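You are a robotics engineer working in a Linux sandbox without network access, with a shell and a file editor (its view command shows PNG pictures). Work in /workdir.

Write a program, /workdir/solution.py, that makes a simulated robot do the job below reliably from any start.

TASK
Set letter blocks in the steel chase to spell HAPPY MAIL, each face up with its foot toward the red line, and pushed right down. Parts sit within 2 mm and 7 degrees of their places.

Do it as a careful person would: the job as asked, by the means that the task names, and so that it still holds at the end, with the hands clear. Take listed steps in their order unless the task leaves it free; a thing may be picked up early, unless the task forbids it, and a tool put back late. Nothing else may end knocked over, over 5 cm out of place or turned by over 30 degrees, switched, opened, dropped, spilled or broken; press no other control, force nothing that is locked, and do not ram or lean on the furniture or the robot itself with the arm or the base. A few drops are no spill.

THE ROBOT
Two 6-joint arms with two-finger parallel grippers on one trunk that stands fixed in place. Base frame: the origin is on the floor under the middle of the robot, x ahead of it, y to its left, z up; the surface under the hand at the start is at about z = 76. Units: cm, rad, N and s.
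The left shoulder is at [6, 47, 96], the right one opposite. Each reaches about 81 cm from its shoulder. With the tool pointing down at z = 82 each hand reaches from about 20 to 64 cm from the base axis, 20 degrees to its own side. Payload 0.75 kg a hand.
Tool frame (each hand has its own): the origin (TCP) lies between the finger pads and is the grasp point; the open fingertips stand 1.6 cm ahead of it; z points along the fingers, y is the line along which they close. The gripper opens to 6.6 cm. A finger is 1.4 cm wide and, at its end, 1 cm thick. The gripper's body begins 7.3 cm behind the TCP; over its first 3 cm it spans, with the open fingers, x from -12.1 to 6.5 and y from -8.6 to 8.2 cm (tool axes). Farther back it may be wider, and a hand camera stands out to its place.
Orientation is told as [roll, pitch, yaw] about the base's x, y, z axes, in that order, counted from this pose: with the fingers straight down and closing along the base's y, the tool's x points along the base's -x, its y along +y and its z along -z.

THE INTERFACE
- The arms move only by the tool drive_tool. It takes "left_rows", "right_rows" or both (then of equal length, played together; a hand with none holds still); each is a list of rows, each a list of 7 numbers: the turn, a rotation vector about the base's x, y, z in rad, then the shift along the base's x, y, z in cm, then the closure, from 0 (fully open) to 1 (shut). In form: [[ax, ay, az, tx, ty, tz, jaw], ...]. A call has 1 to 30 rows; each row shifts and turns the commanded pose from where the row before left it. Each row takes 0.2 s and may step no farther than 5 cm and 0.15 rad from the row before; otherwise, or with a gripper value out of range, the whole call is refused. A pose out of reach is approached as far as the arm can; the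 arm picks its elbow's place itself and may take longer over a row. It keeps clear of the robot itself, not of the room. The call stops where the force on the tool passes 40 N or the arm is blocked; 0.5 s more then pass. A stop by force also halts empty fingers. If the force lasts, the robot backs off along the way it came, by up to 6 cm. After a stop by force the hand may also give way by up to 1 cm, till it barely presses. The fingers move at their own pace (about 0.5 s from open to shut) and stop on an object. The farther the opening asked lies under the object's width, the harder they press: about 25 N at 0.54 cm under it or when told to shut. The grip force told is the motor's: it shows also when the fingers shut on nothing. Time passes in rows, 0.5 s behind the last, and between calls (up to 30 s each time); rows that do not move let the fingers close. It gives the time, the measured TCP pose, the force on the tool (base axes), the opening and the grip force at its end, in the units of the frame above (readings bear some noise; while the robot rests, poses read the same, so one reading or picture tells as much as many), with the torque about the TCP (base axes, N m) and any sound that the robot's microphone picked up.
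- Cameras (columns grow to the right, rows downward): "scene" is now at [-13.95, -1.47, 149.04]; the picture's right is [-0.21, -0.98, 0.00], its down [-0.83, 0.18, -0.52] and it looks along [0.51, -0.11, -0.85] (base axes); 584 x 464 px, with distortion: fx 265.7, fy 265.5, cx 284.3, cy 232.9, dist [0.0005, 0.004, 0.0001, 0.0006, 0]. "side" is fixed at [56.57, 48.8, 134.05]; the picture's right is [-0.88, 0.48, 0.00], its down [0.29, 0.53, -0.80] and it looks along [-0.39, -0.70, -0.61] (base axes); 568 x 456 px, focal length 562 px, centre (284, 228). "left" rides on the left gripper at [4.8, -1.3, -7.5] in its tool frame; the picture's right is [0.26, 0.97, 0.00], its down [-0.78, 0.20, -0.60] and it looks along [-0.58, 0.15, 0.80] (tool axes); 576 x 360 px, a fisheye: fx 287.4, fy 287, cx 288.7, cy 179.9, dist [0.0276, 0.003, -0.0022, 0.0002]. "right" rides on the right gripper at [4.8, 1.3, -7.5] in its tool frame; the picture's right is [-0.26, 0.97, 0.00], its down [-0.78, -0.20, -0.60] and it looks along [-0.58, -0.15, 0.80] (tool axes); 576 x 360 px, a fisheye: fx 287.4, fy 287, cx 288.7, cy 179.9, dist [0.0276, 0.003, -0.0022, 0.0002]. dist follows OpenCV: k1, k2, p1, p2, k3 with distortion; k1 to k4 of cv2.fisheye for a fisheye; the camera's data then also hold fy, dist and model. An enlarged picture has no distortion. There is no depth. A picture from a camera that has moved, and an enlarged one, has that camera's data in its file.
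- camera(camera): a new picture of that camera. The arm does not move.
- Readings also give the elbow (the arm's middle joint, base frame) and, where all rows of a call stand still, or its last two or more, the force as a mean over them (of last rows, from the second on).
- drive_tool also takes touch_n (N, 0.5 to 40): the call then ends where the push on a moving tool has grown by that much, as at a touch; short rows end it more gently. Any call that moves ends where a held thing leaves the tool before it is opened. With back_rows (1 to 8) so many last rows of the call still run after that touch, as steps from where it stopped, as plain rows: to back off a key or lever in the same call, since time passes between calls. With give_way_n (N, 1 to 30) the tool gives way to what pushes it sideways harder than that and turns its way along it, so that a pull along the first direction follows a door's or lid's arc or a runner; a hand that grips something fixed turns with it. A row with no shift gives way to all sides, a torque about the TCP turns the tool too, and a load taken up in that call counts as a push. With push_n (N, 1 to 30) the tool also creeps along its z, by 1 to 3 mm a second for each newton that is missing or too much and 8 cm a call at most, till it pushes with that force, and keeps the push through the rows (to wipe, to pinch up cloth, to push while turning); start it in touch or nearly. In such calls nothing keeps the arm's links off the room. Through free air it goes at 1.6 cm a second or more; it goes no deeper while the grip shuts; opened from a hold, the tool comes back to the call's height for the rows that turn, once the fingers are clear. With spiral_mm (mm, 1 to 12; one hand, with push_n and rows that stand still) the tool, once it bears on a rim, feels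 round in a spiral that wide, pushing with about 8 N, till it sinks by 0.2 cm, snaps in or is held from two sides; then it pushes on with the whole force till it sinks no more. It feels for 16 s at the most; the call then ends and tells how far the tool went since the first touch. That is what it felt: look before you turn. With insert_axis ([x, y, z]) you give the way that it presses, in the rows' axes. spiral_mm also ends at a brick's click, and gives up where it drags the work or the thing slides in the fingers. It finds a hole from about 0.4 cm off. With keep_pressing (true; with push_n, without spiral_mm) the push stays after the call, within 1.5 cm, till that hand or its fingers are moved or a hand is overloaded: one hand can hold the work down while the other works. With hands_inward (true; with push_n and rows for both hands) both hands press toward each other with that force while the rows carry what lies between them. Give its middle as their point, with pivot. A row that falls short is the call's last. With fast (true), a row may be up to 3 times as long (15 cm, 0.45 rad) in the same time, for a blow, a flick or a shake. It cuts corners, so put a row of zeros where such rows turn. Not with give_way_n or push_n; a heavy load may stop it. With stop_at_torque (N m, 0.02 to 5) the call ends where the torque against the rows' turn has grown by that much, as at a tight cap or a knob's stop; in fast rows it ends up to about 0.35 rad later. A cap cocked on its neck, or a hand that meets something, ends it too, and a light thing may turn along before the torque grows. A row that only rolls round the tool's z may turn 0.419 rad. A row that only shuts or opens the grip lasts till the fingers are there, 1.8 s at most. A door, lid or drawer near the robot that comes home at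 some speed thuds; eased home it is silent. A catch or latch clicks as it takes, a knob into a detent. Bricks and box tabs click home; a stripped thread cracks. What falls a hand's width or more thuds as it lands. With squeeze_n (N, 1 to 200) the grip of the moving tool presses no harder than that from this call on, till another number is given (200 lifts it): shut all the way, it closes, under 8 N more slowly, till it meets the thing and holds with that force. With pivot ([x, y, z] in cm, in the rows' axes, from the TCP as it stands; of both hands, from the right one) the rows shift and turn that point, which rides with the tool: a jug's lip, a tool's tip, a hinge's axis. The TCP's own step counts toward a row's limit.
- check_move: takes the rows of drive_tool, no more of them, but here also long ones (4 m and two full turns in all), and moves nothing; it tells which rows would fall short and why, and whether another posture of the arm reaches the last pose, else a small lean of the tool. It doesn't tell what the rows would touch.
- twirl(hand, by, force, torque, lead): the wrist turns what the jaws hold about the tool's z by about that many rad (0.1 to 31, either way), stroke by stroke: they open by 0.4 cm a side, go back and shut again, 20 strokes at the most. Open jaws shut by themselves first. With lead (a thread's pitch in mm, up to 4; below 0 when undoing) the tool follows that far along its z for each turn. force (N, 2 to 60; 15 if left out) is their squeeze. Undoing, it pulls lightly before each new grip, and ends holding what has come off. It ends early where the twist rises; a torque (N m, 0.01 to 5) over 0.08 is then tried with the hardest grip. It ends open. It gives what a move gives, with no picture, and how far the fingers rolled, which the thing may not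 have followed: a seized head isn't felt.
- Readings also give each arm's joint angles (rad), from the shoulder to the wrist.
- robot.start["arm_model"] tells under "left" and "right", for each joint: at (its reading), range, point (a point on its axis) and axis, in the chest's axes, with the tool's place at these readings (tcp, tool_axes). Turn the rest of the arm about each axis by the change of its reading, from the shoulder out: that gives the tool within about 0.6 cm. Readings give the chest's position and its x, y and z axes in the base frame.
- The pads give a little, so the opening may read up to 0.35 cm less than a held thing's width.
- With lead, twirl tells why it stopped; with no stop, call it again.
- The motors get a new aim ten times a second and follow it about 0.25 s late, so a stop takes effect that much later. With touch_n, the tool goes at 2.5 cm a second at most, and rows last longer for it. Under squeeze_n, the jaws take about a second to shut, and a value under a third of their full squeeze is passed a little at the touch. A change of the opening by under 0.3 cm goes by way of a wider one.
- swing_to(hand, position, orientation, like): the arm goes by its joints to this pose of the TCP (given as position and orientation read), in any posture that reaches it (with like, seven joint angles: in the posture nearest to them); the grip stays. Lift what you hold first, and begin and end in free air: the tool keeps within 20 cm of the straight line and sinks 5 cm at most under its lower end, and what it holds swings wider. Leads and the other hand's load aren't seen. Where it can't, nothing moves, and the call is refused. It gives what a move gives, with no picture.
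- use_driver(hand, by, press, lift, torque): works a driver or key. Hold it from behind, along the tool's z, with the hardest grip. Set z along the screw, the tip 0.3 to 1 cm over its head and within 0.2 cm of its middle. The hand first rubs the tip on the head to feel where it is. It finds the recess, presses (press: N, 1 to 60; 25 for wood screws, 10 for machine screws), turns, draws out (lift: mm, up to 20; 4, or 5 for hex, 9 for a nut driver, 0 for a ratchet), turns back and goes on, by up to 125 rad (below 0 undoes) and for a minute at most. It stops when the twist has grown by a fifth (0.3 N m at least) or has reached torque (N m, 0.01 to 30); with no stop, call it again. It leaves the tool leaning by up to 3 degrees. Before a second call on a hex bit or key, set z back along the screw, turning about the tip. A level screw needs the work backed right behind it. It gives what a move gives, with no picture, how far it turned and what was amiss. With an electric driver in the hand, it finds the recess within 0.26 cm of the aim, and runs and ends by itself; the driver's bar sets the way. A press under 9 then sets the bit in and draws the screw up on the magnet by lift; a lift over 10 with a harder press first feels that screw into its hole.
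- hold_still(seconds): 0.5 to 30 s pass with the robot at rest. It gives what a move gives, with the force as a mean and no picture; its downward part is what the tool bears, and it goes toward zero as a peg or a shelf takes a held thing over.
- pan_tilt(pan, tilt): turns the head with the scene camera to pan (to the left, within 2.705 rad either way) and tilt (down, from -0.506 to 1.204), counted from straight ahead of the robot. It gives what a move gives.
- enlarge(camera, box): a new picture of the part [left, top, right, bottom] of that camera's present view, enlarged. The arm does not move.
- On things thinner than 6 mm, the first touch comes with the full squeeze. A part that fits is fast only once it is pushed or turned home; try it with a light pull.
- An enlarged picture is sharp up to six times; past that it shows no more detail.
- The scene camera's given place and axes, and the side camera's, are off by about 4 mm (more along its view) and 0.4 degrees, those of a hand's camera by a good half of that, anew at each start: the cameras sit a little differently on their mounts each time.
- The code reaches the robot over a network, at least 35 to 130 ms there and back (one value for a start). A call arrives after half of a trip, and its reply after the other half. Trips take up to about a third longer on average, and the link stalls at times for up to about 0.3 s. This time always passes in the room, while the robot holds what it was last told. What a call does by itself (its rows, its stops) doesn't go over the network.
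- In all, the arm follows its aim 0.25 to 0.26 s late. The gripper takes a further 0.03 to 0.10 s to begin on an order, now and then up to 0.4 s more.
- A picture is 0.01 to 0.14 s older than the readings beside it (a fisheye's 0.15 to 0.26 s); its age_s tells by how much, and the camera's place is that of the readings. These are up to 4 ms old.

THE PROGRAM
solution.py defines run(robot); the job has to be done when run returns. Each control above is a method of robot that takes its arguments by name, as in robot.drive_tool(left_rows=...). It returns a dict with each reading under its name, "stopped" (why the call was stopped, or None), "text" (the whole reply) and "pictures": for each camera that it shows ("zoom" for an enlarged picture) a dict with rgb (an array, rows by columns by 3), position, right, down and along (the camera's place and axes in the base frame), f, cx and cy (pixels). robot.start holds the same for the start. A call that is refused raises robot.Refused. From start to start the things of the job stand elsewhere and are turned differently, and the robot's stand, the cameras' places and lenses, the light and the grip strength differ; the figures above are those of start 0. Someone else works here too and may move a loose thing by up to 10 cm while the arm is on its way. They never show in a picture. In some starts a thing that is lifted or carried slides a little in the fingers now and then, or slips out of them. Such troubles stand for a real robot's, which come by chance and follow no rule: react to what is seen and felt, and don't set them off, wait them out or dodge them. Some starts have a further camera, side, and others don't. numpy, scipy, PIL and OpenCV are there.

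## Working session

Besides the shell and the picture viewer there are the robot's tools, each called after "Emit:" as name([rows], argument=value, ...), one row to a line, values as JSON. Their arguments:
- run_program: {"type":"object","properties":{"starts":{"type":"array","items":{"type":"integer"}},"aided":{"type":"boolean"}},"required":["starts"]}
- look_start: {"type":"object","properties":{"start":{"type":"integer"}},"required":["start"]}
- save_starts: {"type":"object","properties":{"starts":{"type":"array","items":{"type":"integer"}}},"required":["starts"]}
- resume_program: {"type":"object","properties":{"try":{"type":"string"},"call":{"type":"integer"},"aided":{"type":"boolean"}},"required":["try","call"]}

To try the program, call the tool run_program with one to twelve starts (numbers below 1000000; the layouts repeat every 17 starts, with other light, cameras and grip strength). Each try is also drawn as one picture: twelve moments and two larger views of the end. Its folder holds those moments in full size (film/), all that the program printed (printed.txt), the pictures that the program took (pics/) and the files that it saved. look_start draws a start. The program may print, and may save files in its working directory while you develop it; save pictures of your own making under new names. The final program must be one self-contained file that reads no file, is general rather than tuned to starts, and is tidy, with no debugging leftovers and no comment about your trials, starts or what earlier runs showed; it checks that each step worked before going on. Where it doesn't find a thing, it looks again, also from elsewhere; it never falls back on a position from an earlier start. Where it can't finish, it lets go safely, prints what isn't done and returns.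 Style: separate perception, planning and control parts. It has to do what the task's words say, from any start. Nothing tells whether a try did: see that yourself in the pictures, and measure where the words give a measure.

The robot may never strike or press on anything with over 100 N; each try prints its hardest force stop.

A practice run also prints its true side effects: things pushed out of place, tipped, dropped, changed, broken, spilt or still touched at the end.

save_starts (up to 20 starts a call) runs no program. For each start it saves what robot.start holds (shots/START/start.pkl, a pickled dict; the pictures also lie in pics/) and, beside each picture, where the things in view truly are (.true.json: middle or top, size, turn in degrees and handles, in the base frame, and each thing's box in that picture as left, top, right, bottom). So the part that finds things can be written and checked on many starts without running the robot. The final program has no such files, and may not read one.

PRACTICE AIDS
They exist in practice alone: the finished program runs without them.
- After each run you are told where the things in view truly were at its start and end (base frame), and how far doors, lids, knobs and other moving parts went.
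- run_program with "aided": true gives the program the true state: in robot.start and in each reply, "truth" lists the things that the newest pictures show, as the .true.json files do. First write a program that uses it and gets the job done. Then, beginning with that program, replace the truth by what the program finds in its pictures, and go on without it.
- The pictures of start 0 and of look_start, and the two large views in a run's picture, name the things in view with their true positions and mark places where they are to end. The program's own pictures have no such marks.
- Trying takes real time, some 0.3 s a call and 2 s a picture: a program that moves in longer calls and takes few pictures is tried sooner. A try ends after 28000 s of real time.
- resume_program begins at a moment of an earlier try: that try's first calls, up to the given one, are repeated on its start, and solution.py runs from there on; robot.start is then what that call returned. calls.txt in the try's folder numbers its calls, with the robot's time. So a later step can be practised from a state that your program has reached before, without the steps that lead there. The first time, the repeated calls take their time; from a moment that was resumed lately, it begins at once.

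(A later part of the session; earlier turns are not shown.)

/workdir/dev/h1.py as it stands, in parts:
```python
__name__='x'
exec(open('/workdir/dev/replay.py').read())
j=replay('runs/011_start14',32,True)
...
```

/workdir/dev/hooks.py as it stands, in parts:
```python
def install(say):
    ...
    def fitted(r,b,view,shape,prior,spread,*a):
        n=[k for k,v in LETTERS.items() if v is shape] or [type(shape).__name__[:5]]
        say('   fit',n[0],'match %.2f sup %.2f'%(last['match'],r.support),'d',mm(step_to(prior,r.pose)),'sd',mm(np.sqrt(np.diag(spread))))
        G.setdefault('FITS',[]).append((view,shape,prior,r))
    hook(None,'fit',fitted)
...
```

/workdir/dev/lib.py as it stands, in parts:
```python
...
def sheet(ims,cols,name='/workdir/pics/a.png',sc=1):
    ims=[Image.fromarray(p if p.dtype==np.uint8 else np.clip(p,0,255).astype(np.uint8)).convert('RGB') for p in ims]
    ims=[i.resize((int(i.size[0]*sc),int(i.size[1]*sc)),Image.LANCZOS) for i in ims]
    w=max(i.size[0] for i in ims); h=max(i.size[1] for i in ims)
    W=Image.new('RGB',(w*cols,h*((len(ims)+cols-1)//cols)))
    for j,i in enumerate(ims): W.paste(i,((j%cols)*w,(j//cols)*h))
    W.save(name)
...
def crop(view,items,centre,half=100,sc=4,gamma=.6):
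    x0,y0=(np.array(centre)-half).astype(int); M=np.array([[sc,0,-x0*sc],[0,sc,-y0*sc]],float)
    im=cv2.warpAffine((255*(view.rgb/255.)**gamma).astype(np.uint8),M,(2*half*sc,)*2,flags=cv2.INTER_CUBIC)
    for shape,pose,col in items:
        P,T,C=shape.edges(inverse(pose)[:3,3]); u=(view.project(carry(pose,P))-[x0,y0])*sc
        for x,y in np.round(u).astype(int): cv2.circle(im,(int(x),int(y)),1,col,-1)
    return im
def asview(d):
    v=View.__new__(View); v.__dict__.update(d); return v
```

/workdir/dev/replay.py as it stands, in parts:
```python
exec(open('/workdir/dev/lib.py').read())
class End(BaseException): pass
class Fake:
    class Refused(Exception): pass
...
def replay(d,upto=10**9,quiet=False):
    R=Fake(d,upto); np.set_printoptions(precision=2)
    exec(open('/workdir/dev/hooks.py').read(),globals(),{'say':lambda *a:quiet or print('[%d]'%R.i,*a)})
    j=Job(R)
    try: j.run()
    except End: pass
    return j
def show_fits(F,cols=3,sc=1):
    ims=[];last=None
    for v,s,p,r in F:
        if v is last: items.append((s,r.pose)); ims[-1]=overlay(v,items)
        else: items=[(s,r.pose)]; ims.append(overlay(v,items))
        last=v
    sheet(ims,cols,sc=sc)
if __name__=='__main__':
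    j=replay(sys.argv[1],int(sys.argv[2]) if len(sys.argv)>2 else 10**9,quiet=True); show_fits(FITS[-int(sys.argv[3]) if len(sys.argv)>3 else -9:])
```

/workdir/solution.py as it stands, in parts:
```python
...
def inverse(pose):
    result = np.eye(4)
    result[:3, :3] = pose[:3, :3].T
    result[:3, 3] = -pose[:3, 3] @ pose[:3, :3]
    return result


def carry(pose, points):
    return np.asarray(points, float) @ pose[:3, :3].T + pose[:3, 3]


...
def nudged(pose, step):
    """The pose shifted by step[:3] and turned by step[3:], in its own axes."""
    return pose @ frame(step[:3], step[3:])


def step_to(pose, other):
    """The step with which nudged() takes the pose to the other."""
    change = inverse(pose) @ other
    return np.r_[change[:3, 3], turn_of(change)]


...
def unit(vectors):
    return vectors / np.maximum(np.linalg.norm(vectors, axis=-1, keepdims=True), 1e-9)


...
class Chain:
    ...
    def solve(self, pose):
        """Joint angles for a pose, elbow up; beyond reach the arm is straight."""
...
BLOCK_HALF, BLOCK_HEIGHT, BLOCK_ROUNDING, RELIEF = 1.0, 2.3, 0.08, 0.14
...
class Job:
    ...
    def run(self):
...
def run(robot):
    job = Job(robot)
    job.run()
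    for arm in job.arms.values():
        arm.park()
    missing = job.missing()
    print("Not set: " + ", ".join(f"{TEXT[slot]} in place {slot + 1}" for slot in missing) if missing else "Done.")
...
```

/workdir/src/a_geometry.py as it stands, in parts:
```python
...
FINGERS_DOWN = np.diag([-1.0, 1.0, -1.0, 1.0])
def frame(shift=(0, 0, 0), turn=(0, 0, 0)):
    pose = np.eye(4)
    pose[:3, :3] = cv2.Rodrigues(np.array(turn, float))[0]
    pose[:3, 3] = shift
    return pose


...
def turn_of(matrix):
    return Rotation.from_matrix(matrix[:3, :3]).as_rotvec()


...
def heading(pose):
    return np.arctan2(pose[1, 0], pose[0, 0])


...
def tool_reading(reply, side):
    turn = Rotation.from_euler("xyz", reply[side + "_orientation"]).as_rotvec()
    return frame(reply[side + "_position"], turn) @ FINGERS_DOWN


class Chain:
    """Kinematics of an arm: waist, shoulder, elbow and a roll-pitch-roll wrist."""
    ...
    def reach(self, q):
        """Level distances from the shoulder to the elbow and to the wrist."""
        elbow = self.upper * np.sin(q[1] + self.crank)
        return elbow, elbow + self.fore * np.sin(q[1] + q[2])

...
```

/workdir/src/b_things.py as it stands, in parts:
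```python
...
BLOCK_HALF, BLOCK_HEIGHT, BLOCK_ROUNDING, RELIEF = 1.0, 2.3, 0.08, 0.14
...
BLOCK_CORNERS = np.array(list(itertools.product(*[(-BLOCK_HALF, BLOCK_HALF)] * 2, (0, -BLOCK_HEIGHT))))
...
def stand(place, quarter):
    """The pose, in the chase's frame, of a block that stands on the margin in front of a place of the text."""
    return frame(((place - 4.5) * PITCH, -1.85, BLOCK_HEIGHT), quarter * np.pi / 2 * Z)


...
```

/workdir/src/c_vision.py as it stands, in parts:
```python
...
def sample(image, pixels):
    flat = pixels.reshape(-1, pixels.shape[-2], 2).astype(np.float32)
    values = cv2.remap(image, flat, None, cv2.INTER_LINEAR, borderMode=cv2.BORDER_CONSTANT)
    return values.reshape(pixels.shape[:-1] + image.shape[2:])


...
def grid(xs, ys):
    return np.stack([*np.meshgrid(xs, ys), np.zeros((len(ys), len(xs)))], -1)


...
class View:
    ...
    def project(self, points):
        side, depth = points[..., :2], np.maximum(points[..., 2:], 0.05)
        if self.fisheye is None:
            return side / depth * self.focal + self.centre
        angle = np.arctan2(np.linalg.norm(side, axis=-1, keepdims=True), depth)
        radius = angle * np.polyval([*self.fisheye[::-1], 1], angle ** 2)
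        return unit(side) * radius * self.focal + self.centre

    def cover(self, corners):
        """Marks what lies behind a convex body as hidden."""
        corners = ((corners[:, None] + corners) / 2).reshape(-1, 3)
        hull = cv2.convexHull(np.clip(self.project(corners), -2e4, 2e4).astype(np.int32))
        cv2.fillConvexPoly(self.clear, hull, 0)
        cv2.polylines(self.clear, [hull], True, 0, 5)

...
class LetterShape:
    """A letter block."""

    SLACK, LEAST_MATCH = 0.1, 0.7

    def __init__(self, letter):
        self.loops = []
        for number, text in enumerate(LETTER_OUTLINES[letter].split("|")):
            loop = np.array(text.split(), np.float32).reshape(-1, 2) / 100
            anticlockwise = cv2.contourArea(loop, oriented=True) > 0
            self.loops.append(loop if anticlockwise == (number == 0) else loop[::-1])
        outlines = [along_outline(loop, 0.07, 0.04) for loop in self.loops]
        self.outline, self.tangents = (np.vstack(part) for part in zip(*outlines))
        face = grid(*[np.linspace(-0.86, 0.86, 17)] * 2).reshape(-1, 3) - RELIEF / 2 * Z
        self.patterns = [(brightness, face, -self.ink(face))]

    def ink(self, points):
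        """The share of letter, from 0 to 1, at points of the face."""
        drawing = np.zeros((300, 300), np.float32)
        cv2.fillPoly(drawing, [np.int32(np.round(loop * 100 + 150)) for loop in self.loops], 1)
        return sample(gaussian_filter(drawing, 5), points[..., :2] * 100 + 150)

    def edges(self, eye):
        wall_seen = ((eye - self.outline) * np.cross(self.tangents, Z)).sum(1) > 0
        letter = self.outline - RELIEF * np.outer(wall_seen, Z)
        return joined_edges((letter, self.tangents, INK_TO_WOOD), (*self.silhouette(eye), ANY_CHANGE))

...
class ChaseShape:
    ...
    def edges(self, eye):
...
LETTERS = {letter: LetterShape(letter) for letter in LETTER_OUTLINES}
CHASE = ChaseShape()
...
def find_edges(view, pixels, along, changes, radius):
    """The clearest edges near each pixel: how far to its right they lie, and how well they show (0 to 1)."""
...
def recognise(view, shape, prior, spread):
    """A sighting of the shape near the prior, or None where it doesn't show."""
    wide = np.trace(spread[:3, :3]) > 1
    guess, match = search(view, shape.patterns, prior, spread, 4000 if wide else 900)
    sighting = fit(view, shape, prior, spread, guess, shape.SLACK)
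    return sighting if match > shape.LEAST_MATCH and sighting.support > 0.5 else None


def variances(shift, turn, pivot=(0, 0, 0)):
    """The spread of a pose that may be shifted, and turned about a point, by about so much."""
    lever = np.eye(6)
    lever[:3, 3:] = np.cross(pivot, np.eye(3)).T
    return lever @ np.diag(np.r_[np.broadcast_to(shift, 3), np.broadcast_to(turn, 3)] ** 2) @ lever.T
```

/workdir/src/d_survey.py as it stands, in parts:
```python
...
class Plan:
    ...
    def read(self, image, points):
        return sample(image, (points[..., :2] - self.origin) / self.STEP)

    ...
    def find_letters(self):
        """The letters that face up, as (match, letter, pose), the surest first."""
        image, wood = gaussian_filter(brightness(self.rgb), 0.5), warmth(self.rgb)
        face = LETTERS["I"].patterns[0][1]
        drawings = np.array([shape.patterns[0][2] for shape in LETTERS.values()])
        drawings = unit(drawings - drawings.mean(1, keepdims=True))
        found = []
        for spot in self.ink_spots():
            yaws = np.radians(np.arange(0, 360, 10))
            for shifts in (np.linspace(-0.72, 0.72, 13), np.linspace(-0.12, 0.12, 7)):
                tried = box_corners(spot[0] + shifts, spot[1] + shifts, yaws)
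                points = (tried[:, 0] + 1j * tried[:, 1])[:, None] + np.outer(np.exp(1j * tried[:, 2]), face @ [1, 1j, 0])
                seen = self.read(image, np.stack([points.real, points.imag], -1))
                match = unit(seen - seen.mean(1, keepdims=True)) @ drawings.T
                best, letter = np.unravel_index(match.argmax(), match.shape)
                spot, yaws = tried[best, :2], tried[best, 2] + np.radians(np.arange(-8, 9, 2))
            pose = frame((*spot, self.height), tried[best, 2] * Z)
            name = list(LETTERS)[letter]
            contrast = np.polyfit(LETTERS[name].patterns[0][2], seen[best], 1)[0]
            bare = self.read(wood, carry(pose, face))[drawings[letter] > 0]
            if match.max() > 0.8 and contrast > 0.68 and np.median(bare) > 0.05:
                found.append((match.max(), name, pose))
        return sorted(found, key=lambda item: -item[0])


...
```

View /workdir/pics/a.png

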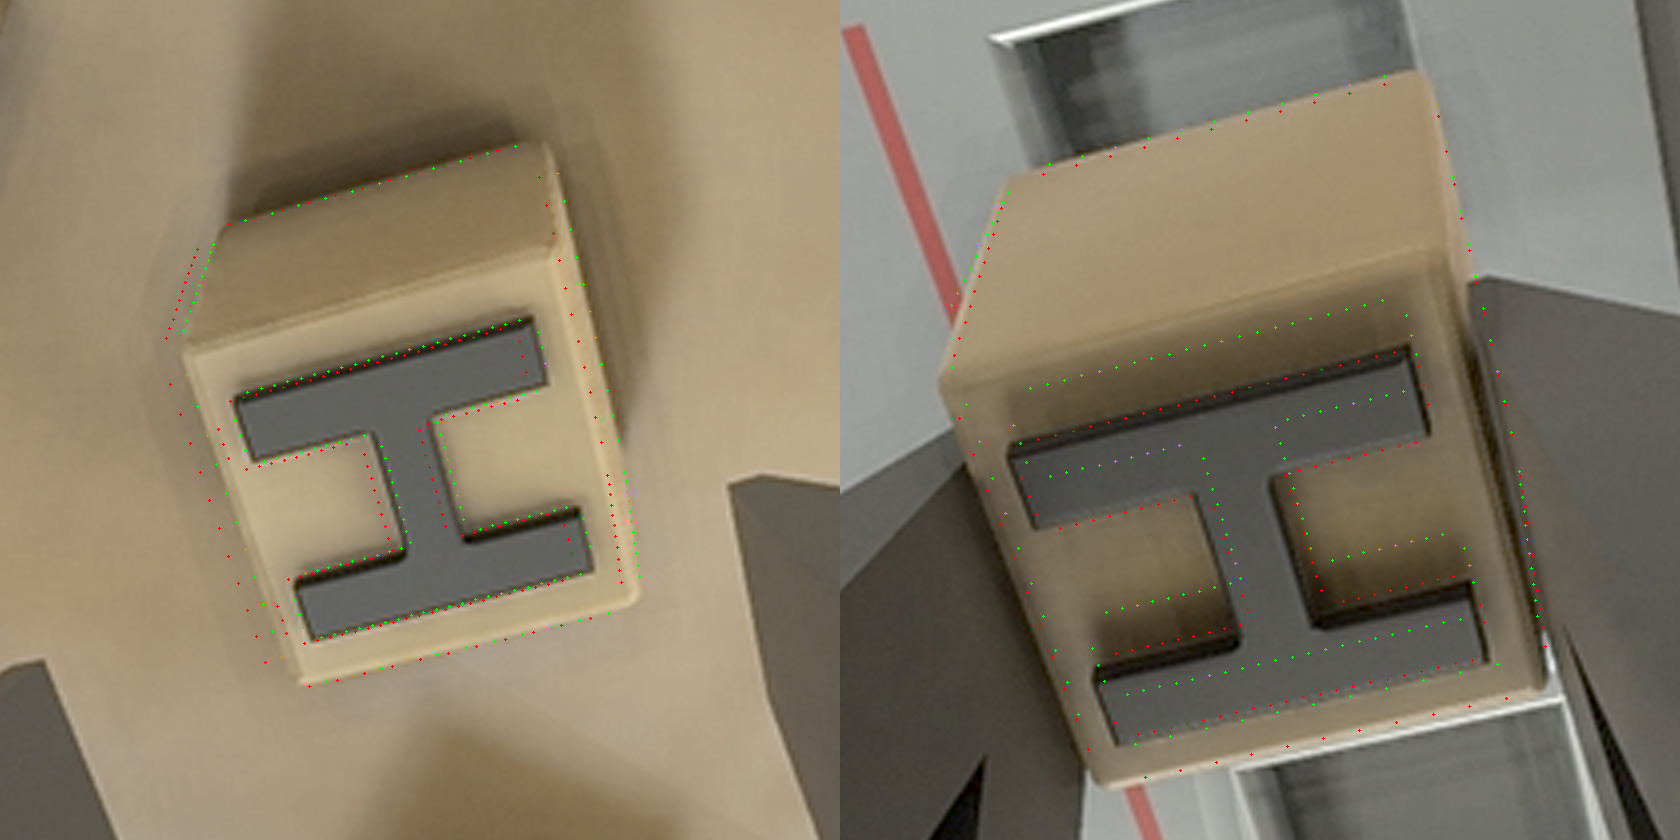

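```bash
cd /workdir && python3 - <<'E'
s=open('src/c_vision.py').read()
s=s.replace("""        face = grid(*[np.linspace(-0.86, 0.86, 17)] * 2).reshape(-1, 3) - RELIEF / 2 * Z
        self.patterns = [(brightness, face, -self.ink(face))]
""","""        self.bare = 1 - self.ink(self.FACE)
        self.patterns = [(warmth, self.FACE, self.bare)]
""")
s=s.replace("""    SLACK, LEAST_MATCH = 0.1, 0.7
""","""    SLACK, LEAST_MATCH = 0.1, 0.65
    FACE = grid(*[np.linspace(-0.86, 0.86, 17)] * 2).reshape(-1, 3) - RELIEF / 2 * Z
""")
open('src/c_vision.py','w').write(s)
s=open('src/d_survey.py').read()
s=s.replace('face = LETTERS["I"].patterns[0][1]','face = LetterShape.FACE').replace("shape.patterns[0][2] for","shape.bare for").replace("LETTERS[name].patterns[0][2]","LETTERS[name].bare")
open('src/d_survey.py','w').write(s)
E
cat > dev/collect.py <<'E'
# replays runs with the code that they ran with, and saves the letter fits
import sys
if len(sys.argv)>2:
    import subprocess
    for d in sys.argv[1:]: subprocess.run([sys.executable,'dev/collect.py',d])
    sys.exit()
__name__='x'
exec(open('/workdir/dev/replay.py').read())
d=sys.argv[1]
exec(open(d+'/solution.py').read().split('\nHOOKS = ')[0])
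j=replay(d,quiet=True)
out=[]
for v,s,p,r in FITS:
    n=[k for k,x in LETTERS.items() if x is s] or [type(s).__name__]
    out.append((n[0],dict(v.__dict__,rgb=v.rgb.astype(np.uint8),clear=v.clear0 if hasattr(v,'clear0') else v.clear.astype(np.uint8),clear0=None),p,r.pose,r.support,v.tag if hasattr(v,'tag') else 0))
pickle.dump(out,open(d+'/fits.pkl','wb')); print(d,len(out))
E
python3 - <<'E'
s=open('/workdir/dev/hooks.py').read()
s=s.replace("G.setdefault('FITS',[]).append((view,shape,prior,r))","""if 'FITS' in G:
            import copy; v=copy.copy(view); v.clear=view.clear.astype(np.uint8); v.rgb=last.setdefault(id(view),(view.rgb.astype(np.uint8),view))[0]; view.tag=v.tag=getattr(view,'tag',len(FITS)); last.pop(id(view)); FITS.append((v,shape,prior,r))""")
open('/workdir/dev/hooks.py','w').write(s)
s=open('/workdir/dev/replay.py').read()
s=s.replace("class End(","FITS=[]\nclass End(").replace("if v is last:","if v.tag==last:").replace("last=v\n","last=v.tag\n")
open('/workdir/dev/replay.py','w').write(s)
s=open('/workdir/dev/lib.py').read()
s=s.replace("v.__dict__.update(d); return v","v.__dict__.update(d); v.rgb=v.rgb.astype(np.float32); v.clear=v.clear.astype(np.float32); return v")
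open('/workdir/dev/lib.py','w').write(s)
E
time python3 dev/collect.py runs/011_start14
cat > dev/glyph.py <<'E'
exec(open('/workdir/dev/lib.py').read())
def residuals(v,S,pose,radius=2):
    P,T,C=S.edges(inverse(pose)[:3,3]); u=v.project(carry(pose,P)); al=unit(v.project(carry(pose,P+.01*T))-u)
    o,q=find_edges(v,u,al,C,radius); o,q=o[:,0],q[:,0]; n=al[:,::-1]*[-1,1]
    J=np.stack([((v.project(carry(nudged(pose,1e-4*a),P))-u)*n).sum(1)/1e-4 for a in np.eye(6)],1)
    return P,T,C.any(1),o,q*(sample(v.clear,u)>.99),J
def load(letter,dirs):
    D=[]
    for d in dirs:
        for n,vd,p,r,s,tag in pickle.load(open(d+'/fits.pkl','rb')):
            if n!=letter: continue
            v=asview(vd); held=np.linalg.norm(p[:3,3])<10.2
            sp=variances(0.25,0.04); g=recognise(v,LETTERS[n],p,sp)
            if g is not None: D.append((v,g.pose,held,p))
    return D
if __name__=='__main__':
    L=sys.argv[1]; S=LETTERS[L]
    for v,pose,held,prior in load(L,sys.argv[2:]):
        P,T,g,o,q,J=residuals(v,S,pose); w=q*np.exp(-.5*(o/1.2)**2)
        out=np.cross(T,Z)
        E=np.c_[J[:,0]*P[:,0],J[:,1]*P[:,1],J[:,0],J[:,1],(J[:,:3]*out).sum(1)]*g[:,None]
        A=np.c_[J,E]; R=np.diag([1e-2]*3+[100]*3+[1]*5)
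        x=np.linalg.solve(A.T@(A*w[:,None])+R,A.T@(w*o))
        print(int(held),'dist %.1f'%np.linalg.norm(pose[:3,3]),'vs prior',step_to(prior,pose)[:3]*10,'dz %.2f'%(x[2]*10),'scale%',x[6:8]*100,'shift mm',x[8:10]*10,'fat mm %.3f'%(x[10]*10),'sil n %.0f'%w[~g].sum())
E
python3 dev/glyph.py H runs/011_start14
```

```text
Looking again: H is not in the fingers as it was
Looking again: H is not in the fingers as it was
Looking again: H is not in the fingers as it was
Looking again: H is not in the fingers as it was
Looking again: H is not in the fingers as it was
Looking again: H is not where it was
Looking again: H did not go down
Looking again: H is not in the fingers as it was
Looking again: H is not in the fingers as it was
Looking again: H is not in the fingers as it was
Looking again: H is not in the fingers as it was
Looking again: H is not in the fingers as it was
Looking again: H is not in the fingers as it was
Looking again: H is not in the fingers as it was
runs/011_start14 59
0 dist 13.6 vs prior [0.094 1.23  2.497] dz -1.07 scale% [2.939 0.688] shift mm [-0.028 -0.091] fat mm 0.021 sil n 45
0 dist 12.1 vs prior [-0.309  1.055  0.386] dz -1.12 scale% [3.34  0.832] shift mm [-0.099 -0.098] fat mm -0.028 sil n 45
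1 dist 8.8 vs prior [-1.291 -0.083  2.702] dz -0.57 scale% [2.77  4.871] shift mm [-0.327 -0.023] fat mm -0.053 sil n 24
0 dist 12.0 vs prior [-0.198  0.209 -0.092] dz -1.15 scale% [3.359 0.847] shift mm [-0.097 -0.075] fat mm -0.029 sil n 44
1 dist 9.1 vs prior [ 0.073  0.092 -0.614] dz -1.33 scale% [4.588 2.557] shift mm [-0.237  0.247] fat mm -0.058 sil n 28
0 dist 12.1 vs prior [-0.097  0.744  0.103] dz -1.20 scale% [3.466 1.008] shift mm [-0.105 -0.065] fat mm -0.032 sil n 45
1 dist 9.2 vs prior [ 0.053  0.001 -0.869] dz -0.89 scale% [3.863 1.339] shift mm [-0.112  0.114] fat mm -0.061 sil n 28
0 dist 12.0 vs prior [ 0.187 -0.38  -0.127] dz -1.37 scale% [3.721 1.147] shift mm [-0.154 -0.067] fat mm -0.030 sil n 43
1 dist 8.9 vs prior [-1.223 -0.203  1.306] dz -0.72 scale% [3.101 5.127] shift mm [-0.259 -0.033] fat mm -0.055 sil n 23
0 dist 11.9 vs prior [0.089 0.009 0.175] dz -1.37 scale% [3.805 1.163] shift mm [-0.149 -0.044] fat mm -0.034 sil n 44
1 dist 8.9 vs prior [-0.274 -0.146  2.517] dz -0.77 scale% [2.905 2.814] shift mm [-0.011  0.131] fat mm -0.039 sil n 26
0 dist 13.8 vs prior [-1.236 -1.262  1.861] dz -1.41 scale% [2.238 4.026] shift mm [ 0.044 -0.457] fat mm 0.012 sil n 40
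0 dist 11.8 vs prior [-0.936  0.209  0.371] dz -1.42 scale% [2.536 2.587] shift mm [-0.005 -0.168] fat mm 0.015 sil n 43
1 dist 9.1 vs prior [-0.209 -0.981 -0.825] dz -1.12 scale% [2.529 3.092] shift mm [-0.05  -0.144] fat mm -0.028 sil n 25
1 dist 9.1 vs prior [ 0.06   0.061 -0.218] dz -0.49 scale% [1.339 1.465] shift mm [ 0.14  -0.095] fat mm -0.032 sil n 27
1 dist 9.1 vs prior [-0.049  0.04   0.05 ] dz -1.40 scale% [2.679 4.136] shift mm [ 0.005 -0.369] fat mm -0.029 sil n 26
1 dist 9.1 vs prior [ 0.005  0.043 -0.097] dz -1.47 scale% [2.682 4.   ] shift mm [-0.009 -0.39 ] fat mm -0.027 sil n 26
1 dist 9.1 vs prior [-0.066 -0.023  0.153] dz -1.51 scale% [2.761 4.229] shift mm [-0.005 -0.392] fat mm -0.027 sil n 25
1 dist 9.0 vs prior [-0.008 -0.051  0.153] dz -0.51 scale% [1.424 1.358] shift mm [ 0.13  -0.092] fat mm -0.031 sil n 27
1 dist 9.0 vs prior [ 0.094  0.652 -0.572] dz -1.47 scale% [2.809 4.303] shift mm [ 0.004 -0.423] fat mm -0.029 sil n 25
1 dist 9.0 vs prior [ 0.008  0.002 -0.031] dz -0.37 scale% [1.189 0.633] shift mm [0.214 0.017] fat mm -0.026 sil n 26
0 dist 11.4 vs prior [-1.639 -0.404  1.974] dz -1.33 scale% [2.112 2.983] shift mm [ 0.051 -0.288] fat mm 0.010 sil n 39
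0 dist 11.6 vs prior [-2.065 -0.395  4.422] dz -1.13 scale% [2.349 2.679] shift mm [ 0.025 -0.133] fat mm 0.010 sil n 44
1 dist 9.0 vs prior [-0.335 -0.789  1.067] dz -1.19 scale% [2.863 3.636] shift mm [-0.138 -0.195] fat mm -0.029 sil n 25
1 dist 8.9 vs prior [-0.048 -0.149  0.315] dz -1.59 scale% [2.921 4.405] shift mm [-0.039 -0.441] fat mm -0.028 sil n 24
0 dist 11.5 vs prior [-2.525  1.655  2.882] dz -1.06 scale% [2.339 3.732] shift mm [ 0.061 -0.286] fat mm -0.012 sil n 50
0 dist 12.3 vs prior [-2.246  2.445  1.682] dz -1.06 scale% [2.945 0.669] shift mm [-0.012 -0.113] fat mm -0.023 sil n 51
1 dist 9.6 vs prior [ 1.978 -0.242  1.489] dz -0.44 scale% [1.234 1.089] shift mm [0.185 0.036] fat mm -0.019 sil n 26
0 dist 12.4 vs prior [ 0.331 -1.74   0.753] dz -1.05 scale% [2.524 0.671] shift mm [-0.003 -0.133] fat mm -0.020 sil n 50
1 dist 9.5 vs prior [ 1.08  -0.234  1.608] dz -0.58 scale% [1.553 1.465] shift mm [ 0.147 -0.034] fat mm -0.022 sil n 26
0 dist 12.5 vs prior [ 0.046 -0.69   0.331] dz -1.05 scale% [2.618 0.687] shift mm [ 0.006 -0.136] fat mm -0.020 sil n 52
1 dist 9.7 vs prior [ 1.273 -0.25   0.281] dz -0.62 scale% [1.675 1.374] shift mm [ 0.134 -0.072] fat mm -0.021 sil n 26
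0 dist 12.4 vs prior [-0.057 -0.422  0.311] dz -1.02 scale% [2.564 0.542] shift mm [ 0.024 -0.14 ] fat mm -0.014 sil n 51
1 dist 9.6 vs prior [ 1.758 -0.204  1.165] dz -0.78 scale% [1.996 1.716] shift mm [ 0.123 -0.134] fat mm -0.022 sil n 26
0 dist 12.5 vs prior [ 0.15  -0.388  0.149] dz -1.19 scale% [2.748 0.701] shift mm [-0.014 -0.154] fat mm -0.021 sil n 51
1 dist 9.7 vs prior [ 1.765 -0.206  0.468] dz -0.56 scale% [1.273 1.148] shift mm [ 0.209 -0.017] fat mm -0.019 sil n 27
0 dist 12.5 vs prior [-0.069 -0.046  0.279] dz -1.26 scale% [2.723 0.803] shift mm [-0.017 -0.158] fat mm -0.014 sil n 51
1 dist 9.7 vs prior [ 1.448 -0.235  0.351] dz -0.55 scale% [1.54 2.11] shift mm [ 0.08  -0.087] fat mm -0.027 sil n 28
0 dist 12.5 vs prior [-0.165 -0.015  0.267] dz -1.17 scale% [2.674 0.72 ] shift mm [-0.017 -0.148] fat mm -0.013 sil n 51
1 dist 9.6 vs prior [ 1.104 -0.183  1.115] dz -0.57 scale% [1.515 1.43 ] shift mm [ 0.156 -0.047] fat mm -0.024 sil n 27
real	2m56.949s
user	3m27.799s
sys	0m15.699s
```

```bash
cd /workdir && cat > dev/h3.py <<'E'
__name__='x'
exec(open('/workdir/dev/glyph.py').read())
F=pickle.load(open('runs/011_start14/fits.pkl','rb')); S=LETTERS['H']; ims=[]
for i,(n,vd,p,r,s,tag) in enumerate(F):
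    if n!='H' or i<38 or np.linalg.norm(p[:3,3])<10.2: continue
    v=asview(vd); v2=asview(vd); v2.cover(carry(r,BLOCK_CORNERS*1.05))
    best=None
    for q in range(4):
        pr=r@inverse(stand(0,q)); sp=variances((.3,.3,.3),.03,stand(0,0)[:3,3]); g=recognise(v2,CHASE,pr,sp)
        if g and (best is None or g.support>best.support): best=g
    if best is None: continue
    rel=inverse(best.pose)@r; eye=inverse(best.pose)[:3,3]; ray=rel[:3,3]-eye; k=(2.3-eye[2])/ray[2]
    print(i,'sup %.2f'%best.support,rel[:3,3],'scale to z=2.3: %.3f'%k,eye+k*ray,'tilt',np.degrees(turn_of(rel)))
    g=best.pose@frame(eye+k*ray,heading(rel)*Z)
    if len(ims)<4 and i%3==0 or len(ims)<2: ims.append(crop(v,[(S,g,(0,255,0)),(CHASE,best.pose,(255,0,0))],v.project(carry(r,-Z)),105,4))
sheet(ims[:2],2)
E
python3 dev/h3.py
```

```text
40 sup 0.99 [-11.196  -1.618   2.539] scale to z=2.3: 1.022 [-11.165  -1.532   2.3  ] tilt [ 1.697  0.117 -0.972]
45 sup 0.99 [-11.239  -1.543   2.462] scale to z=2.3: 1.014 [-11.176  -1.52    2.3  ] tilt [ 0.634 -0.221 -0.854]
47 sup 0.99 [-10.997  -1.575   2.489] scale to z=2.3: 1.017 [-10.92   -1.555   2.3  ] tilt [ 0.502 -0.229 -0.893]
49 sup 1.00 [-10.958  -1.591   2.495] scale to z=2.3: 1.017 [-10.879  -1.568   2.3  ] tilt [ 0.706 -0.247 -0.71 ]
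51 sup 0.98 [-10.955  -1.589   2.488] scale to z=2.3: 1.016 [-10.88   -1.568   2.3  ] tilt [ 0.614 -0.276 -0.574]
53 sup 0.99 [-11.025  -1.68    2.496] scale to z=2.3: 1.017 [-10.946  -1.656   2.3  ] tilt [ 0.735 -0.275 -0.041]
55 sup 0.99 [-11.036  -1.725   2.479] scale to z=2.3: 1.015 [-10.966  -1.7     2.3  ] tilt [ 0.8   -0.323  0.754]
57 sup 0.99 [-10.842  -1.759   2.492] scale to z=2.3: 1.017 [-10.767  -1.732   2.3  ] tilt [ 0.625 -0.307  1.081]
```

View /workdir/pics/a.png

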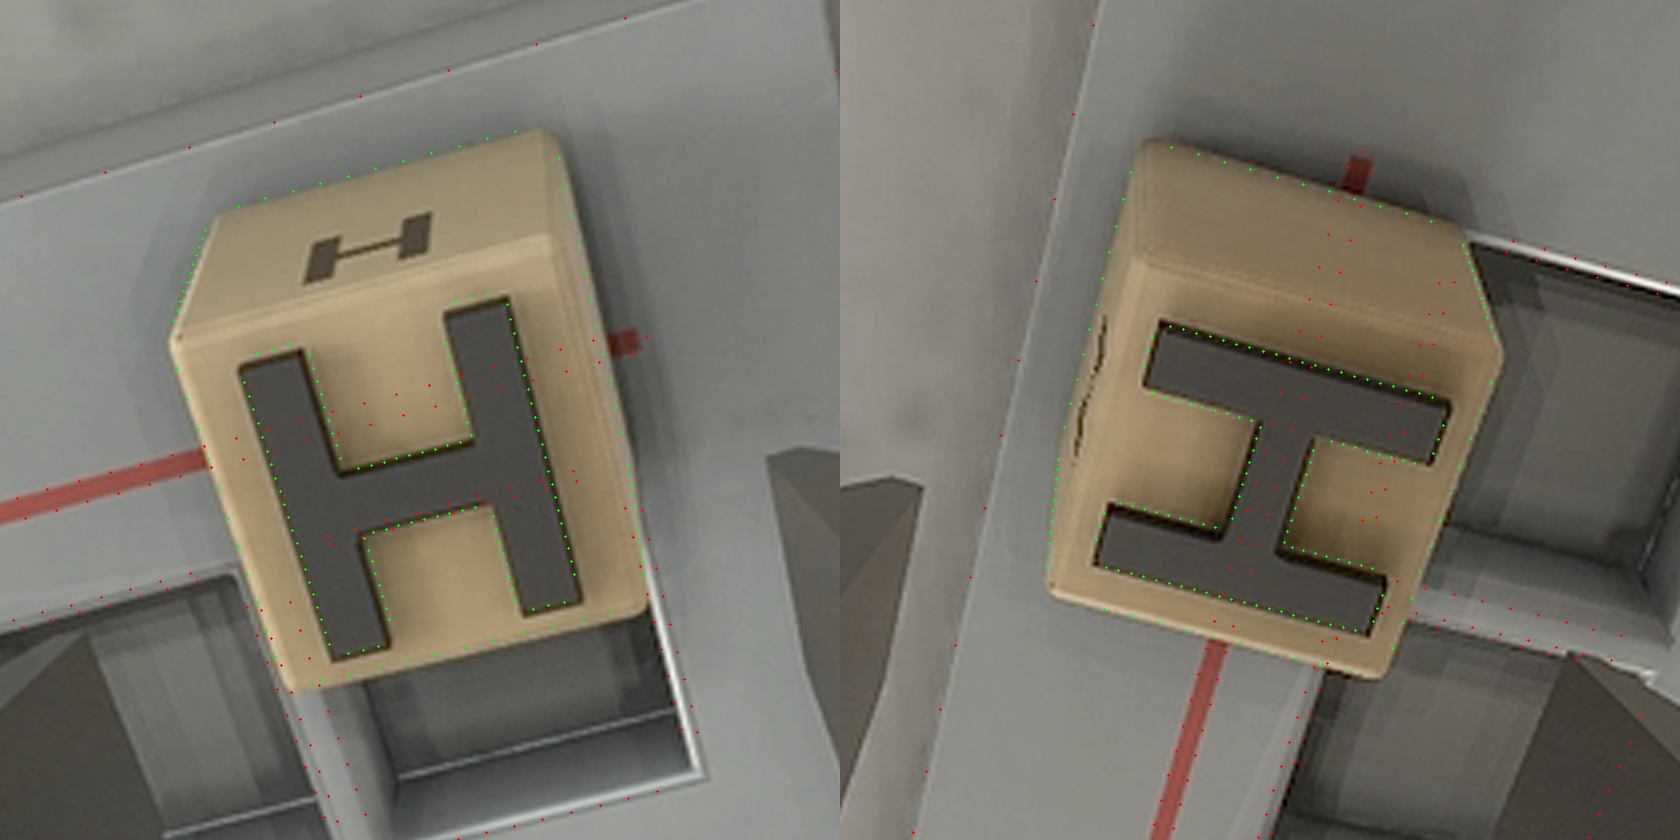

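```bash
cd /workdir && cat > dev/bundle.py <<'E'
__name__='x'
exec(open('/workdir/dev/glyph.py').read())
L=sys.argv[1]; S=LETTERS[L]; D=[list(d) for d in load(L,sys.argv[2:])]
base=dict(sx=1,sy=1,ox=0,oy=0,fat=0,RELIEF=RELIEF,BLOCK_ROUNDING=BLOCK_ROUNDING,BLOCK_HEIGHT=BLOCK_HEIGHT)
O0=S.outline.copy(); names=list(base); val=np.array(list(base.values()),float); v0=val.copy()
def setp(val):
    p=dict(zip(names,val))
    for k in names[5:]: globals()[k]=p[k]
    S.outline=O0*[p['sx'],p['sy'],1]+[p['ox'],p['oy'],0]+p['fat']*np.cross(S.tangents,Z)
for it in range(7):
    H=np.diag(1/np.array([.05,.05,.05,.05,.03,.05,.05,.05])**2); b=-H@(val-v0); keep=[]; rs=[]
    for d in D:
        v,pose=d[:2]; setp(val); eye=inverse(pose)[:3,3]
        P,T,g,o,q,J=residuals(v,S,pose,3); w=q*np.exp(-.5*(o/max(.7,2-it*.4))**2)/2
        w[~g]*=3
        u=v.project(carry(pose,P)); n=unit(v.project(carry(pose,P+.01*T))-u)[:,::-1]*[-1,1]; E=[]
        for k in range(len(val)):
            setp(val+1e-6*np.eye(len(val))[k]); P2=S.edges(eye)[0]; E.append(((v.project(carry(pose,P2))-u)*n).sum(1)/1e-6)
        E=np.array(E).T; A=J.T@(J*w[:,None])+np.diag([1]*3+[300]*3); B=J.T@(E*w[:,None]); c=J.T@(w*o)
        H+=E.T@(E*w[:,None])-B.T@np.linalg.solve(A,B); b+=E.T@(w*o)-B.T@np.linalg.solve(A,c); keep.append((A,B,c)); rs.append([np.sqrt((w*o*o)[m].sum()/w[m].sum()) for m in(g,~g)])
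    x=np.linalg.solve(H,b); val+=x
    for d,(A,B,c) in zip(D,keep): d[1]=nudged(d[1],np.linalg.solve(A,c-B@x))
    print(dict(zip(names,val.round(3).tolist())),np.mean(rs,0))
for v,pose,held,prior in D: print(int(held),step_to(prior,pose)*[10,10,10,57,57,57])
setp(val); sheet([crop(d[0],[(S,d[1],(0,255,0))],d[0].project(carry(d[1],-Z)),105,4) for d in (D[2],D[14])],2)
E
python3 dev/bundle.py H runs/011_start14 | head -30
```

```text
{'sx': 1.024, 'sy': 1.01, 'ox': 0.004, 'oy': -0.015, 'fat': 0.0, 'RELIEF': 0.13, 'BLOCK_ROUNDING': 0.084, 'BLOCK_HEIGHT': 2.325} [0.524 0.701]
{'sx': 1.028, 'sy': 1.009, 'ox': 0.003, 'oy': -0.018, 'fat': 0.0, 'RELIEF': 0.131, 'BLOCK_ROUNDING': 0.082, 'BLOCK_HEIGHT': 2.316} [0.475 0.358]
{'sx': 1.028, 'sy': 1.01, 'ox': 0.002, 'oy': -0.019, 'fat': -0.0, 'RELIEF': 0.131, 'BLOCK_ROUNDING': 0.081, 'BLOCK_HEIGHT': 2.317} [0.437 0.288]
{'sx': 1.03, 'sy': 1.018, 'ox': 0.002, 'oy': -0.021, 'fat': -0.001, 'RELIEF': 0.132, 'BLOCK_ROUNDING': 0.078, 'BLOCK_HEIGHT': 2.322} [0.34  0.208]
{'sx': 1.03, 'sy': 1.034, 'ox': 0.002, 'oy': -0.026, 'fat': -0.001, 'RELIEF': 0.13, 'BLOCK_ROUNDING': 0.077, 'BLOCK_HEIGHT': 2.314} [0.274 0.181]
{'sx': 1.031, 'sy': 1.047, 'ox': 0.001, 'oy': -0.033, 'fat': -0.0, 'RELIEF': 0.126, 'BLOCK_ROUNDING': 0.08, 'BLOCK_HEIGHT': 2.305} [0.213 0.165]
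{'sx': 1.031, 'sy': 1.051, 'ox': 0.001, 'oy': -0.035, 'fat': -0.0, 'RELIEF': 0.125, 'BLOCK_ROUNDING': 0.08, 'BLOCK_HEIGHT': 2.302} [0.167 0.157]
0 [-0.07   0.765  1.27   0.563 -0.45  -0.507]
0 [ 0.106  0.972 -0.723  0.015 -0.081  0.121]
1 [-0.657 -0.012  1.45   0.33   0.289  0.077]
0 [ 0.215  0.109 -1.23   0.08   0.088 -0.823]
1 [ 0.567 -0.015 -1.59   0.284  0.295  0.05 ]
0 [ 0.33   0.633 -1.068  0.123  0.166 -0.888]
1 [ 0.491 -0.162 -1.73   1.83   0.149  0.287]
0 [ 0.638 -0.5   -1.326  0.086  0.264 -0.941]
1 [-0.595 -0.133  0.058  1.419  0.572  0.16 ]
0 [ 0.519 -0.096 -0.964  0.119  0.229 -0.731]
1 [ 0.279 -0.069  1.464  0.579  0.421  0.266]
0 [-0.999  0.178 -0.226 -0.026 -0.003  0.012]
0 [-0.723  1.17  -1.543  1.079 -0.006  0.246]
1 [ 0.083  0.224 -2.625 -0.83   1.108  0.065]
1 [ 0.374  1.39  -2.139 -0.3    0.758 -0.102]
1 [ 0.254  1.174 -1.645 -2.019 -0.304 -0.263]
1 [ 0.286  1.186 -1.805 -2.051  0.401 -0.258]
1 [ 0.225  1.147 -1.607 -1.635 -0.529 -0.308]
1 [ 0.268  1.196 -1.808 -2.059  0.314 -0.208]
1 [ 0.316  1.88  -2.206 -0.84   0.     0.244]
1 [ 0.299  1.351 -1.985 -2.141 -0.787 -0.3  ]
0 [-1.389  0.729 -0.093 -0.535 -0.295 -0.28 ]
0 [-1.868  0.555  2.785 -0.666 -0.044  0.06 ]
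```

View /workdir/pics/a.png

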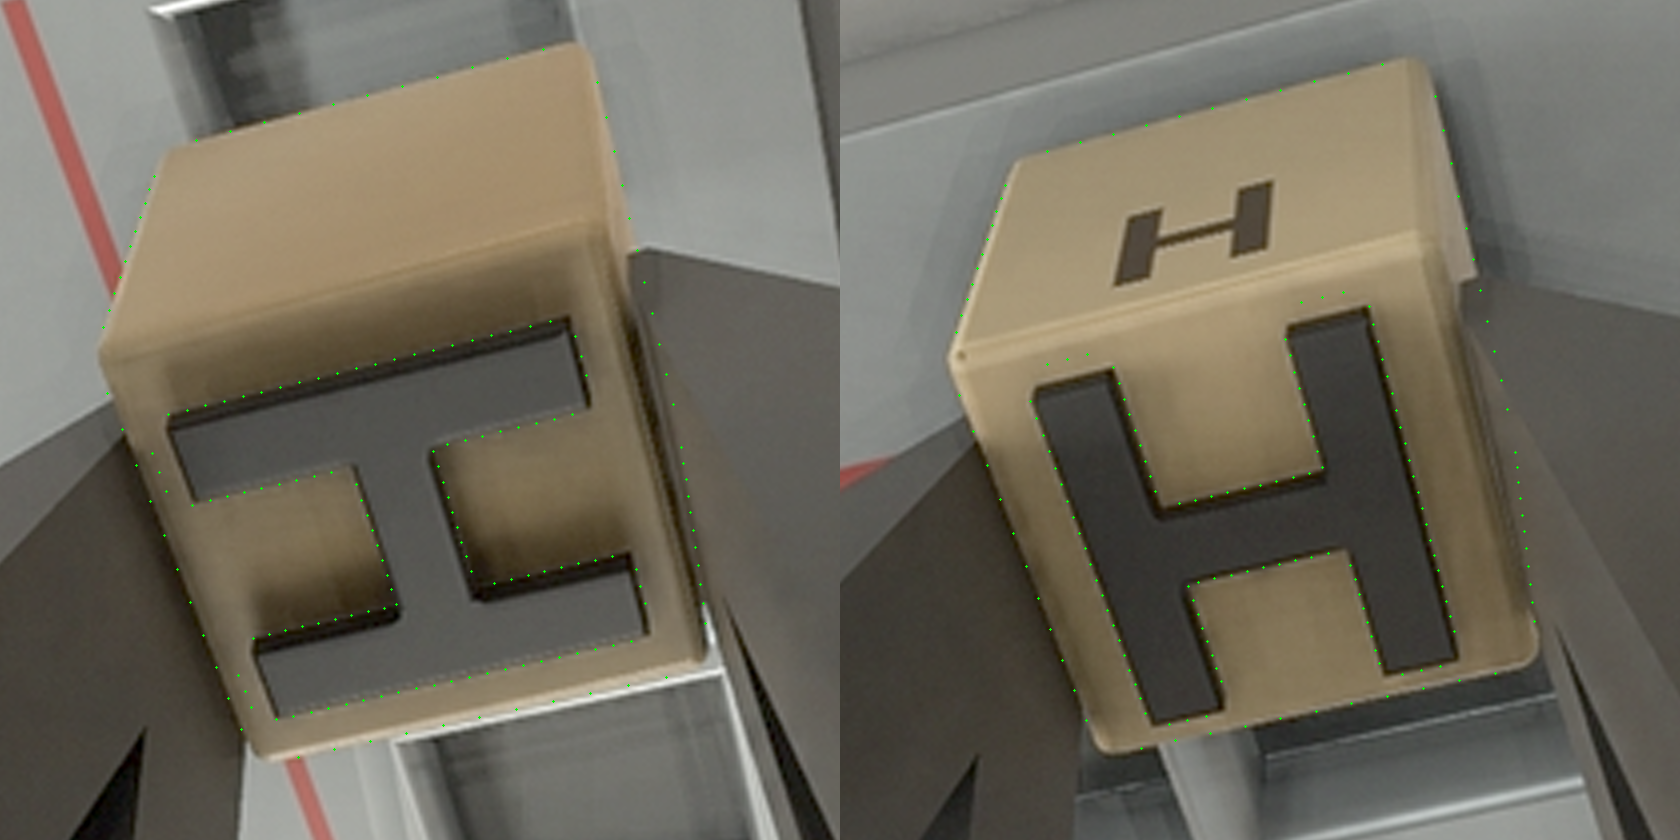

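```bash
cd /workdir && cat dev/gl2.py; python3 - <<'E'
import pickle
d=pickle.load(open('/workdir/dev/top14.pkl','rb')); print(type(d),len(d))
x=d[0] if isinstance(d,list) else list(d.items())[0]; print([type(a) for a in x])
log,_=pickle.load(open('/workdir/runs/005_start14/log.pkl','rb')); print([(l[0],l[3]['rgb'].shape,round(l[3]['f'])) for l in log])
E
```

```text
exec(open('/workdir/dev/lib.py').read())
top=pickle.load(open('dev/top14.pkl','rb')); ims=[]
for L,pic,R,t in top:
    v=View(pic); p=frame(t,turn_of(R)); S=variances((.1,.1,.3),(.01,.01,.03))
    f=fit(v,LETTERS[L],p,S,p,.1); print(L,'%.2f'%f.support,step_to(p,f.pose),inverse(f.pose)[:3,3])
    G=grid(np.arange(-1.2,1.2,1/125),np.arange(1.2,-1.2,-1/125)); im=255*(v.colours(carry(f.pose,G))[0]/255)**.7
    P,T,C=LETTERS[L].edges(inverse(f.pose)[:3,3]); e=inverse(f.pose)[:3,3]; P=P+(e-P)*(-P[:,2:]/(e[2]-P[:,2:]))
    for q,c in zip(P,C):
        x,y=int(round((q[0]+1.2)*125)),int(round((1.2-q[1])*125))
        if 0<=x<im.shape[1] and 0<=y<im.shape[0]: im[y,x]=(0,255,0) if c.any() else (255,0,255)
    ims.append(im)
sheet(ims,5,sc=1.05)
<class 'list'> 14
[<class 'str'>, <class 'dict'>, <class 'numpy.ndarray'>, <class 'numpy.ndarray'>]
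[('chase', (360, 576, 3), 287), ('chasez', (576, 576, 3), 568), ('chase', (360, 576, 3), 287), ('chasez', (576, 576, 3), 568), ('chase', (360, 576, 3), 287), ('chasez', (576, 576, 3), 568), ('chase', (360, 576, 3), 287), ('chasez', (576, 576, 3), 568), ('chase', (360, 576, 3), 287), ('chasez', (576, 576, 3), 568), ('chase', (360, 576, 3), 287), ('chasez', (576, 576, 3), 568), ('chase', (360, 576, 3), 287), ('chasez', (576, 576, 3), 568), ('chase', (360, 576, 3), 287), ('chasez', (576, 576, 3), 568), ('chase', (360, 576, 3), 287), ('chasez', (576, 576, 3), 568), ('chase', (360, 576, 3), 287), ('chasez', (576, 576, 3), 568), ('lf letter m block', (360, 576, 3), 287), ('lz letter m block', (576, 576, 3), 1237), ('lf letter t block', (360, 576, 3), 287), ('lz letter t block', (576, 576, 3), 1223), ('lf letter a block', (360, 576, 3), 287), ('lz letter a block', (576, 576, 3), 1234), ('lf letter p block', (360, 576, 3), 287), ('lz letter p block', (576, 576, 3), 1207), ('lf letter r block', (360, 576, 3), 287), ('lz letter r block', (576, 576, 3), 1228), ('lf letter e block', (360, 576, 3), 287), ('lz letter e block', (576, 576, 3), 1229), ('lf letter y block', (360, 576, 3), 287), ('lz letter y block', (576, 576, 3), 1235), ('lf letter h block', (360, 576, 3), 287), ('lz letter h block', (576, 576, 3), 1215), ('lf letter s block', (360, 576, 3), 287), ('lz letter s block', (576, 576, 3), 1236), ('lf letter p block', (360, 576, 3), 287), ('lz letter p block', (576, 576, 3), 1235), ('lf letter i block', (360, 576, 3), 287), ('lz letter i block', (576, 576, 3), 1226), ('lf letter o block', (360, 576, 3), 287), ('lz letter o block', (576, 576, 3), 1234), ('lf letter a block', (360, 576, 3), 287), ('lz letter a block', (576, 576, 3), 1214), ('lf letter l block', (360, 576, 3), 287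), ('lz letter l block', (576, 576, 3), 1227), ('jaw', (360, 576, 3), 287), ('jaw', (360, 576, 3), 287), ('jaw', (360, 576, 3), 287), ('jaw', (360, 576, 3), 287), ('jaw', (360, 576, 3), 287), ('jaw', (360, 576, 3), 287), ('jaw', (360, 576, 3), 287), ('jaw', (360, 576, 3), 287), ('jaw', (360, 576, 3), 287), ('jaw', (360, 576, 3), 287), ('jaw', (360, 576, 3), 287), ('jaw', (360, 576, 3), 287)]
```

```bash
cd /workdir && cat > dev/lagfit.py <<'E'
exec(open('/workdir/dev/lib.py').read())
np.set_printoptions(precision=1)
def moves(d,side):
    st,calls=pickle.load(open(d+'/log.pkl','rb')); K=Chain(st,side); aim=None; out=[]; read=tool_reading(st,side)
    for i,(n,k,r) in enumerate(calls):
        if n=='swing_to' and k['hand']==side:
            aim=frame(k['position'],Rotation.from_euler('xyz',k['orientation']).as_rotvec())@FINGERS_DOWN
        elif n=='drive_tool' and side+'_rows' in k and aim is not None:
            rows=np.array(k[side+'_rows']); A=[K.solve(aim)]
            for w in rows: p=aim[:3,3]+w[3:6]; aim=frame(turn=w[:3])@aim; aim[:3,3]=p; A.append(K.solve(aim))
            q=K.solve(tool_reading(r,side)); out.append(dict(i=i+1,A=np.array(A),q=q,q0=K.solve(read),rows=rows,R=K.reach(q),open=r[side+'_opening'],z=r[side+'_position'][2]))
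            if r['stopped']: aim=None
        if side+'_position' in r: read=tool_reading(r,side)
    return out
if __name__=='__main__':
    M=moves(sys.argv[1],sys.argv[2])
    for j in range(6):
        for sg in(-1,1):
            for lo,hi in((.0015,.006),(.006,.03),(.03,.15),(.15,9)):
                m=[x for x in M if lo<sg*(x['q']-x['q0'])[j]<hi and sg*(x['A'][-1]-x['A'][-2])[j]>0 and len(x['rows'])<30]
                if len(m)<4: continue
                y=np.array([(x['A'][-1]-x['q'])[j]*1e3+(0.85*x['R'][1] if j==1 and sg<0 else 0) for x in m])
                print(j,sg,(lo,hi),len(m),'med %.1f'%np.median(y),'sd %.1f'%(1.48*np.median(abs(y-np.median(y)))),'max',np.percentile(y,[0,100]))
E
python3 dev/lagfit.py runs/011_start14 right
```

```text
0 -1 (0.0015, 0.006) 17 med -1.5 sd 1.1 max [-3.7 -0.2]
0 -1 (0.006, 0.03) 8 med -1.8 sd 2.1 max [-4.1 -0.1]
0 1 (0.0015, 0.006) 13 med 2.7 sd 1.4 max [-2.1  4.4]
0 1 (0.006, 0.03) 7 med 2.0 sd 1.3 max [0.4 3.7]
0 1 (0.03, 0.15) 6 med 2.7 sd 2.2 max [-0.9  5.1]
0 1 (0.15, 9) 5 med 2.7 sd 1.2 max [-0.6  3.5]
1 -1 (0.0015, 0.006) 4 med -4.3 sd 2.9 max [-6.8 -1.3]
1 -1 (0.006, 0.03) 14 med -3.6 sd 0.8 max [-6.1 -0.5]
1 -1 (0.03, 0.15) 21 med -3.6 sd 2.9 max [-7.8  4.4]
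1 1 (0.0015, 0.006) 14 med -5.0 sd 4.7 max [-14.1   4.5]
1 1 (0.006, 0.03) 42 med -5.8 sd 3.3 max [-13.9   0.5]
1 1 (0.03, 0.15) 13 med -7.3 sd 2.8 max [-20.   -2.9]
1 1 (0.15, 9) 9 med -5.5 sd 4.2 max [-10.5   0.8]
2 -1 (0.0015, 0.006) 10 med -9.6 sd 4.9 max [-19.1  -1.8]
2 -1 (0.006, 0.03) 40 med -12.6 sd 4.9 max [-24.8  -2.6]
2 -1 (0.03, 0.15) 11 med -12.2 sd 2.6 max [-19.9  -3.4]
2 -1 (0.15, 9) 17 med -12.9 sd 7.0 max [-35.2  -0.4]
2 1 (0.0015, 0.006) 5 med 4.1 sd 2.3 max [-1.8 14.1]
2 1 (0.006, 0.03) 39 med 2.1 sd 4.9 max [-11.2  20.8]
2 1 (0.03, 0.15) 8 med 3.5 sd 2.9 max [-2.7  6.6]
3 -1 (0.0015, 0.006) 22 med 0.9 sd 2.6 max [-7.4  4.1]
3 1 (0.0015, 0.006) 18 med 0.6 sd 1.5 max [-3.1  2.8]
3 1 (0.006, 0.03) 13 med 1.1 sd 1.9 max [-3.7  7.2]
3 1 (0.03, 0.15) 4 med 1.7 sd 0.7 max [0.4 2.3]
4 -1 (0.0015, 0.006) 5 med -3.7 sd 5.2 max [-12.2  -0.2]
4 -1 (0.006, 0.03) 28 med -4.8 sd 2.7 max [-12.6   3.5]
4 -1 (0.03, 0.15) 30 med -3.7 sd 5.4 max [-14.8   2.6]
4 1 (0.0015, 0.006) 8 med 2.1 sd 3.1 max [-4.3  5.6]
4 1 (0.006, 0.03) 21 med 3.4 sd 3.8 max [-3.5 12.2]
4 1 (0.03, 0.15) 27 med 3.2 sd 5.3 max [-6.  10.1]
4 1 (0.15, 9) 9 med 6.6 sd 9.3 max [-3.1 20. ]
5 -1 (0.0015, 0.006) 14 med 1.0 sd 1.8 max [-7.2  3.3]
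5 -1 (0.006, 0.03) 5 med -5.2 sd 2.0 max [-6.7  5.6]
5 -1 (0.15, 9) 16 med -4.7 sd 2.0 max [-10.1  -1.4]
5 1 (0.0015, 0.006) 16 med -1.3 sd 2.4 max [-5.8  7.6]
5 1 (0.006, 0.03) 8 med 0.6 sd 5.0 max [-3.6  7.5]
5 1 (0.15, 9) 9 med 4.0 sd 4.4 max [-1.5  9.4]
```

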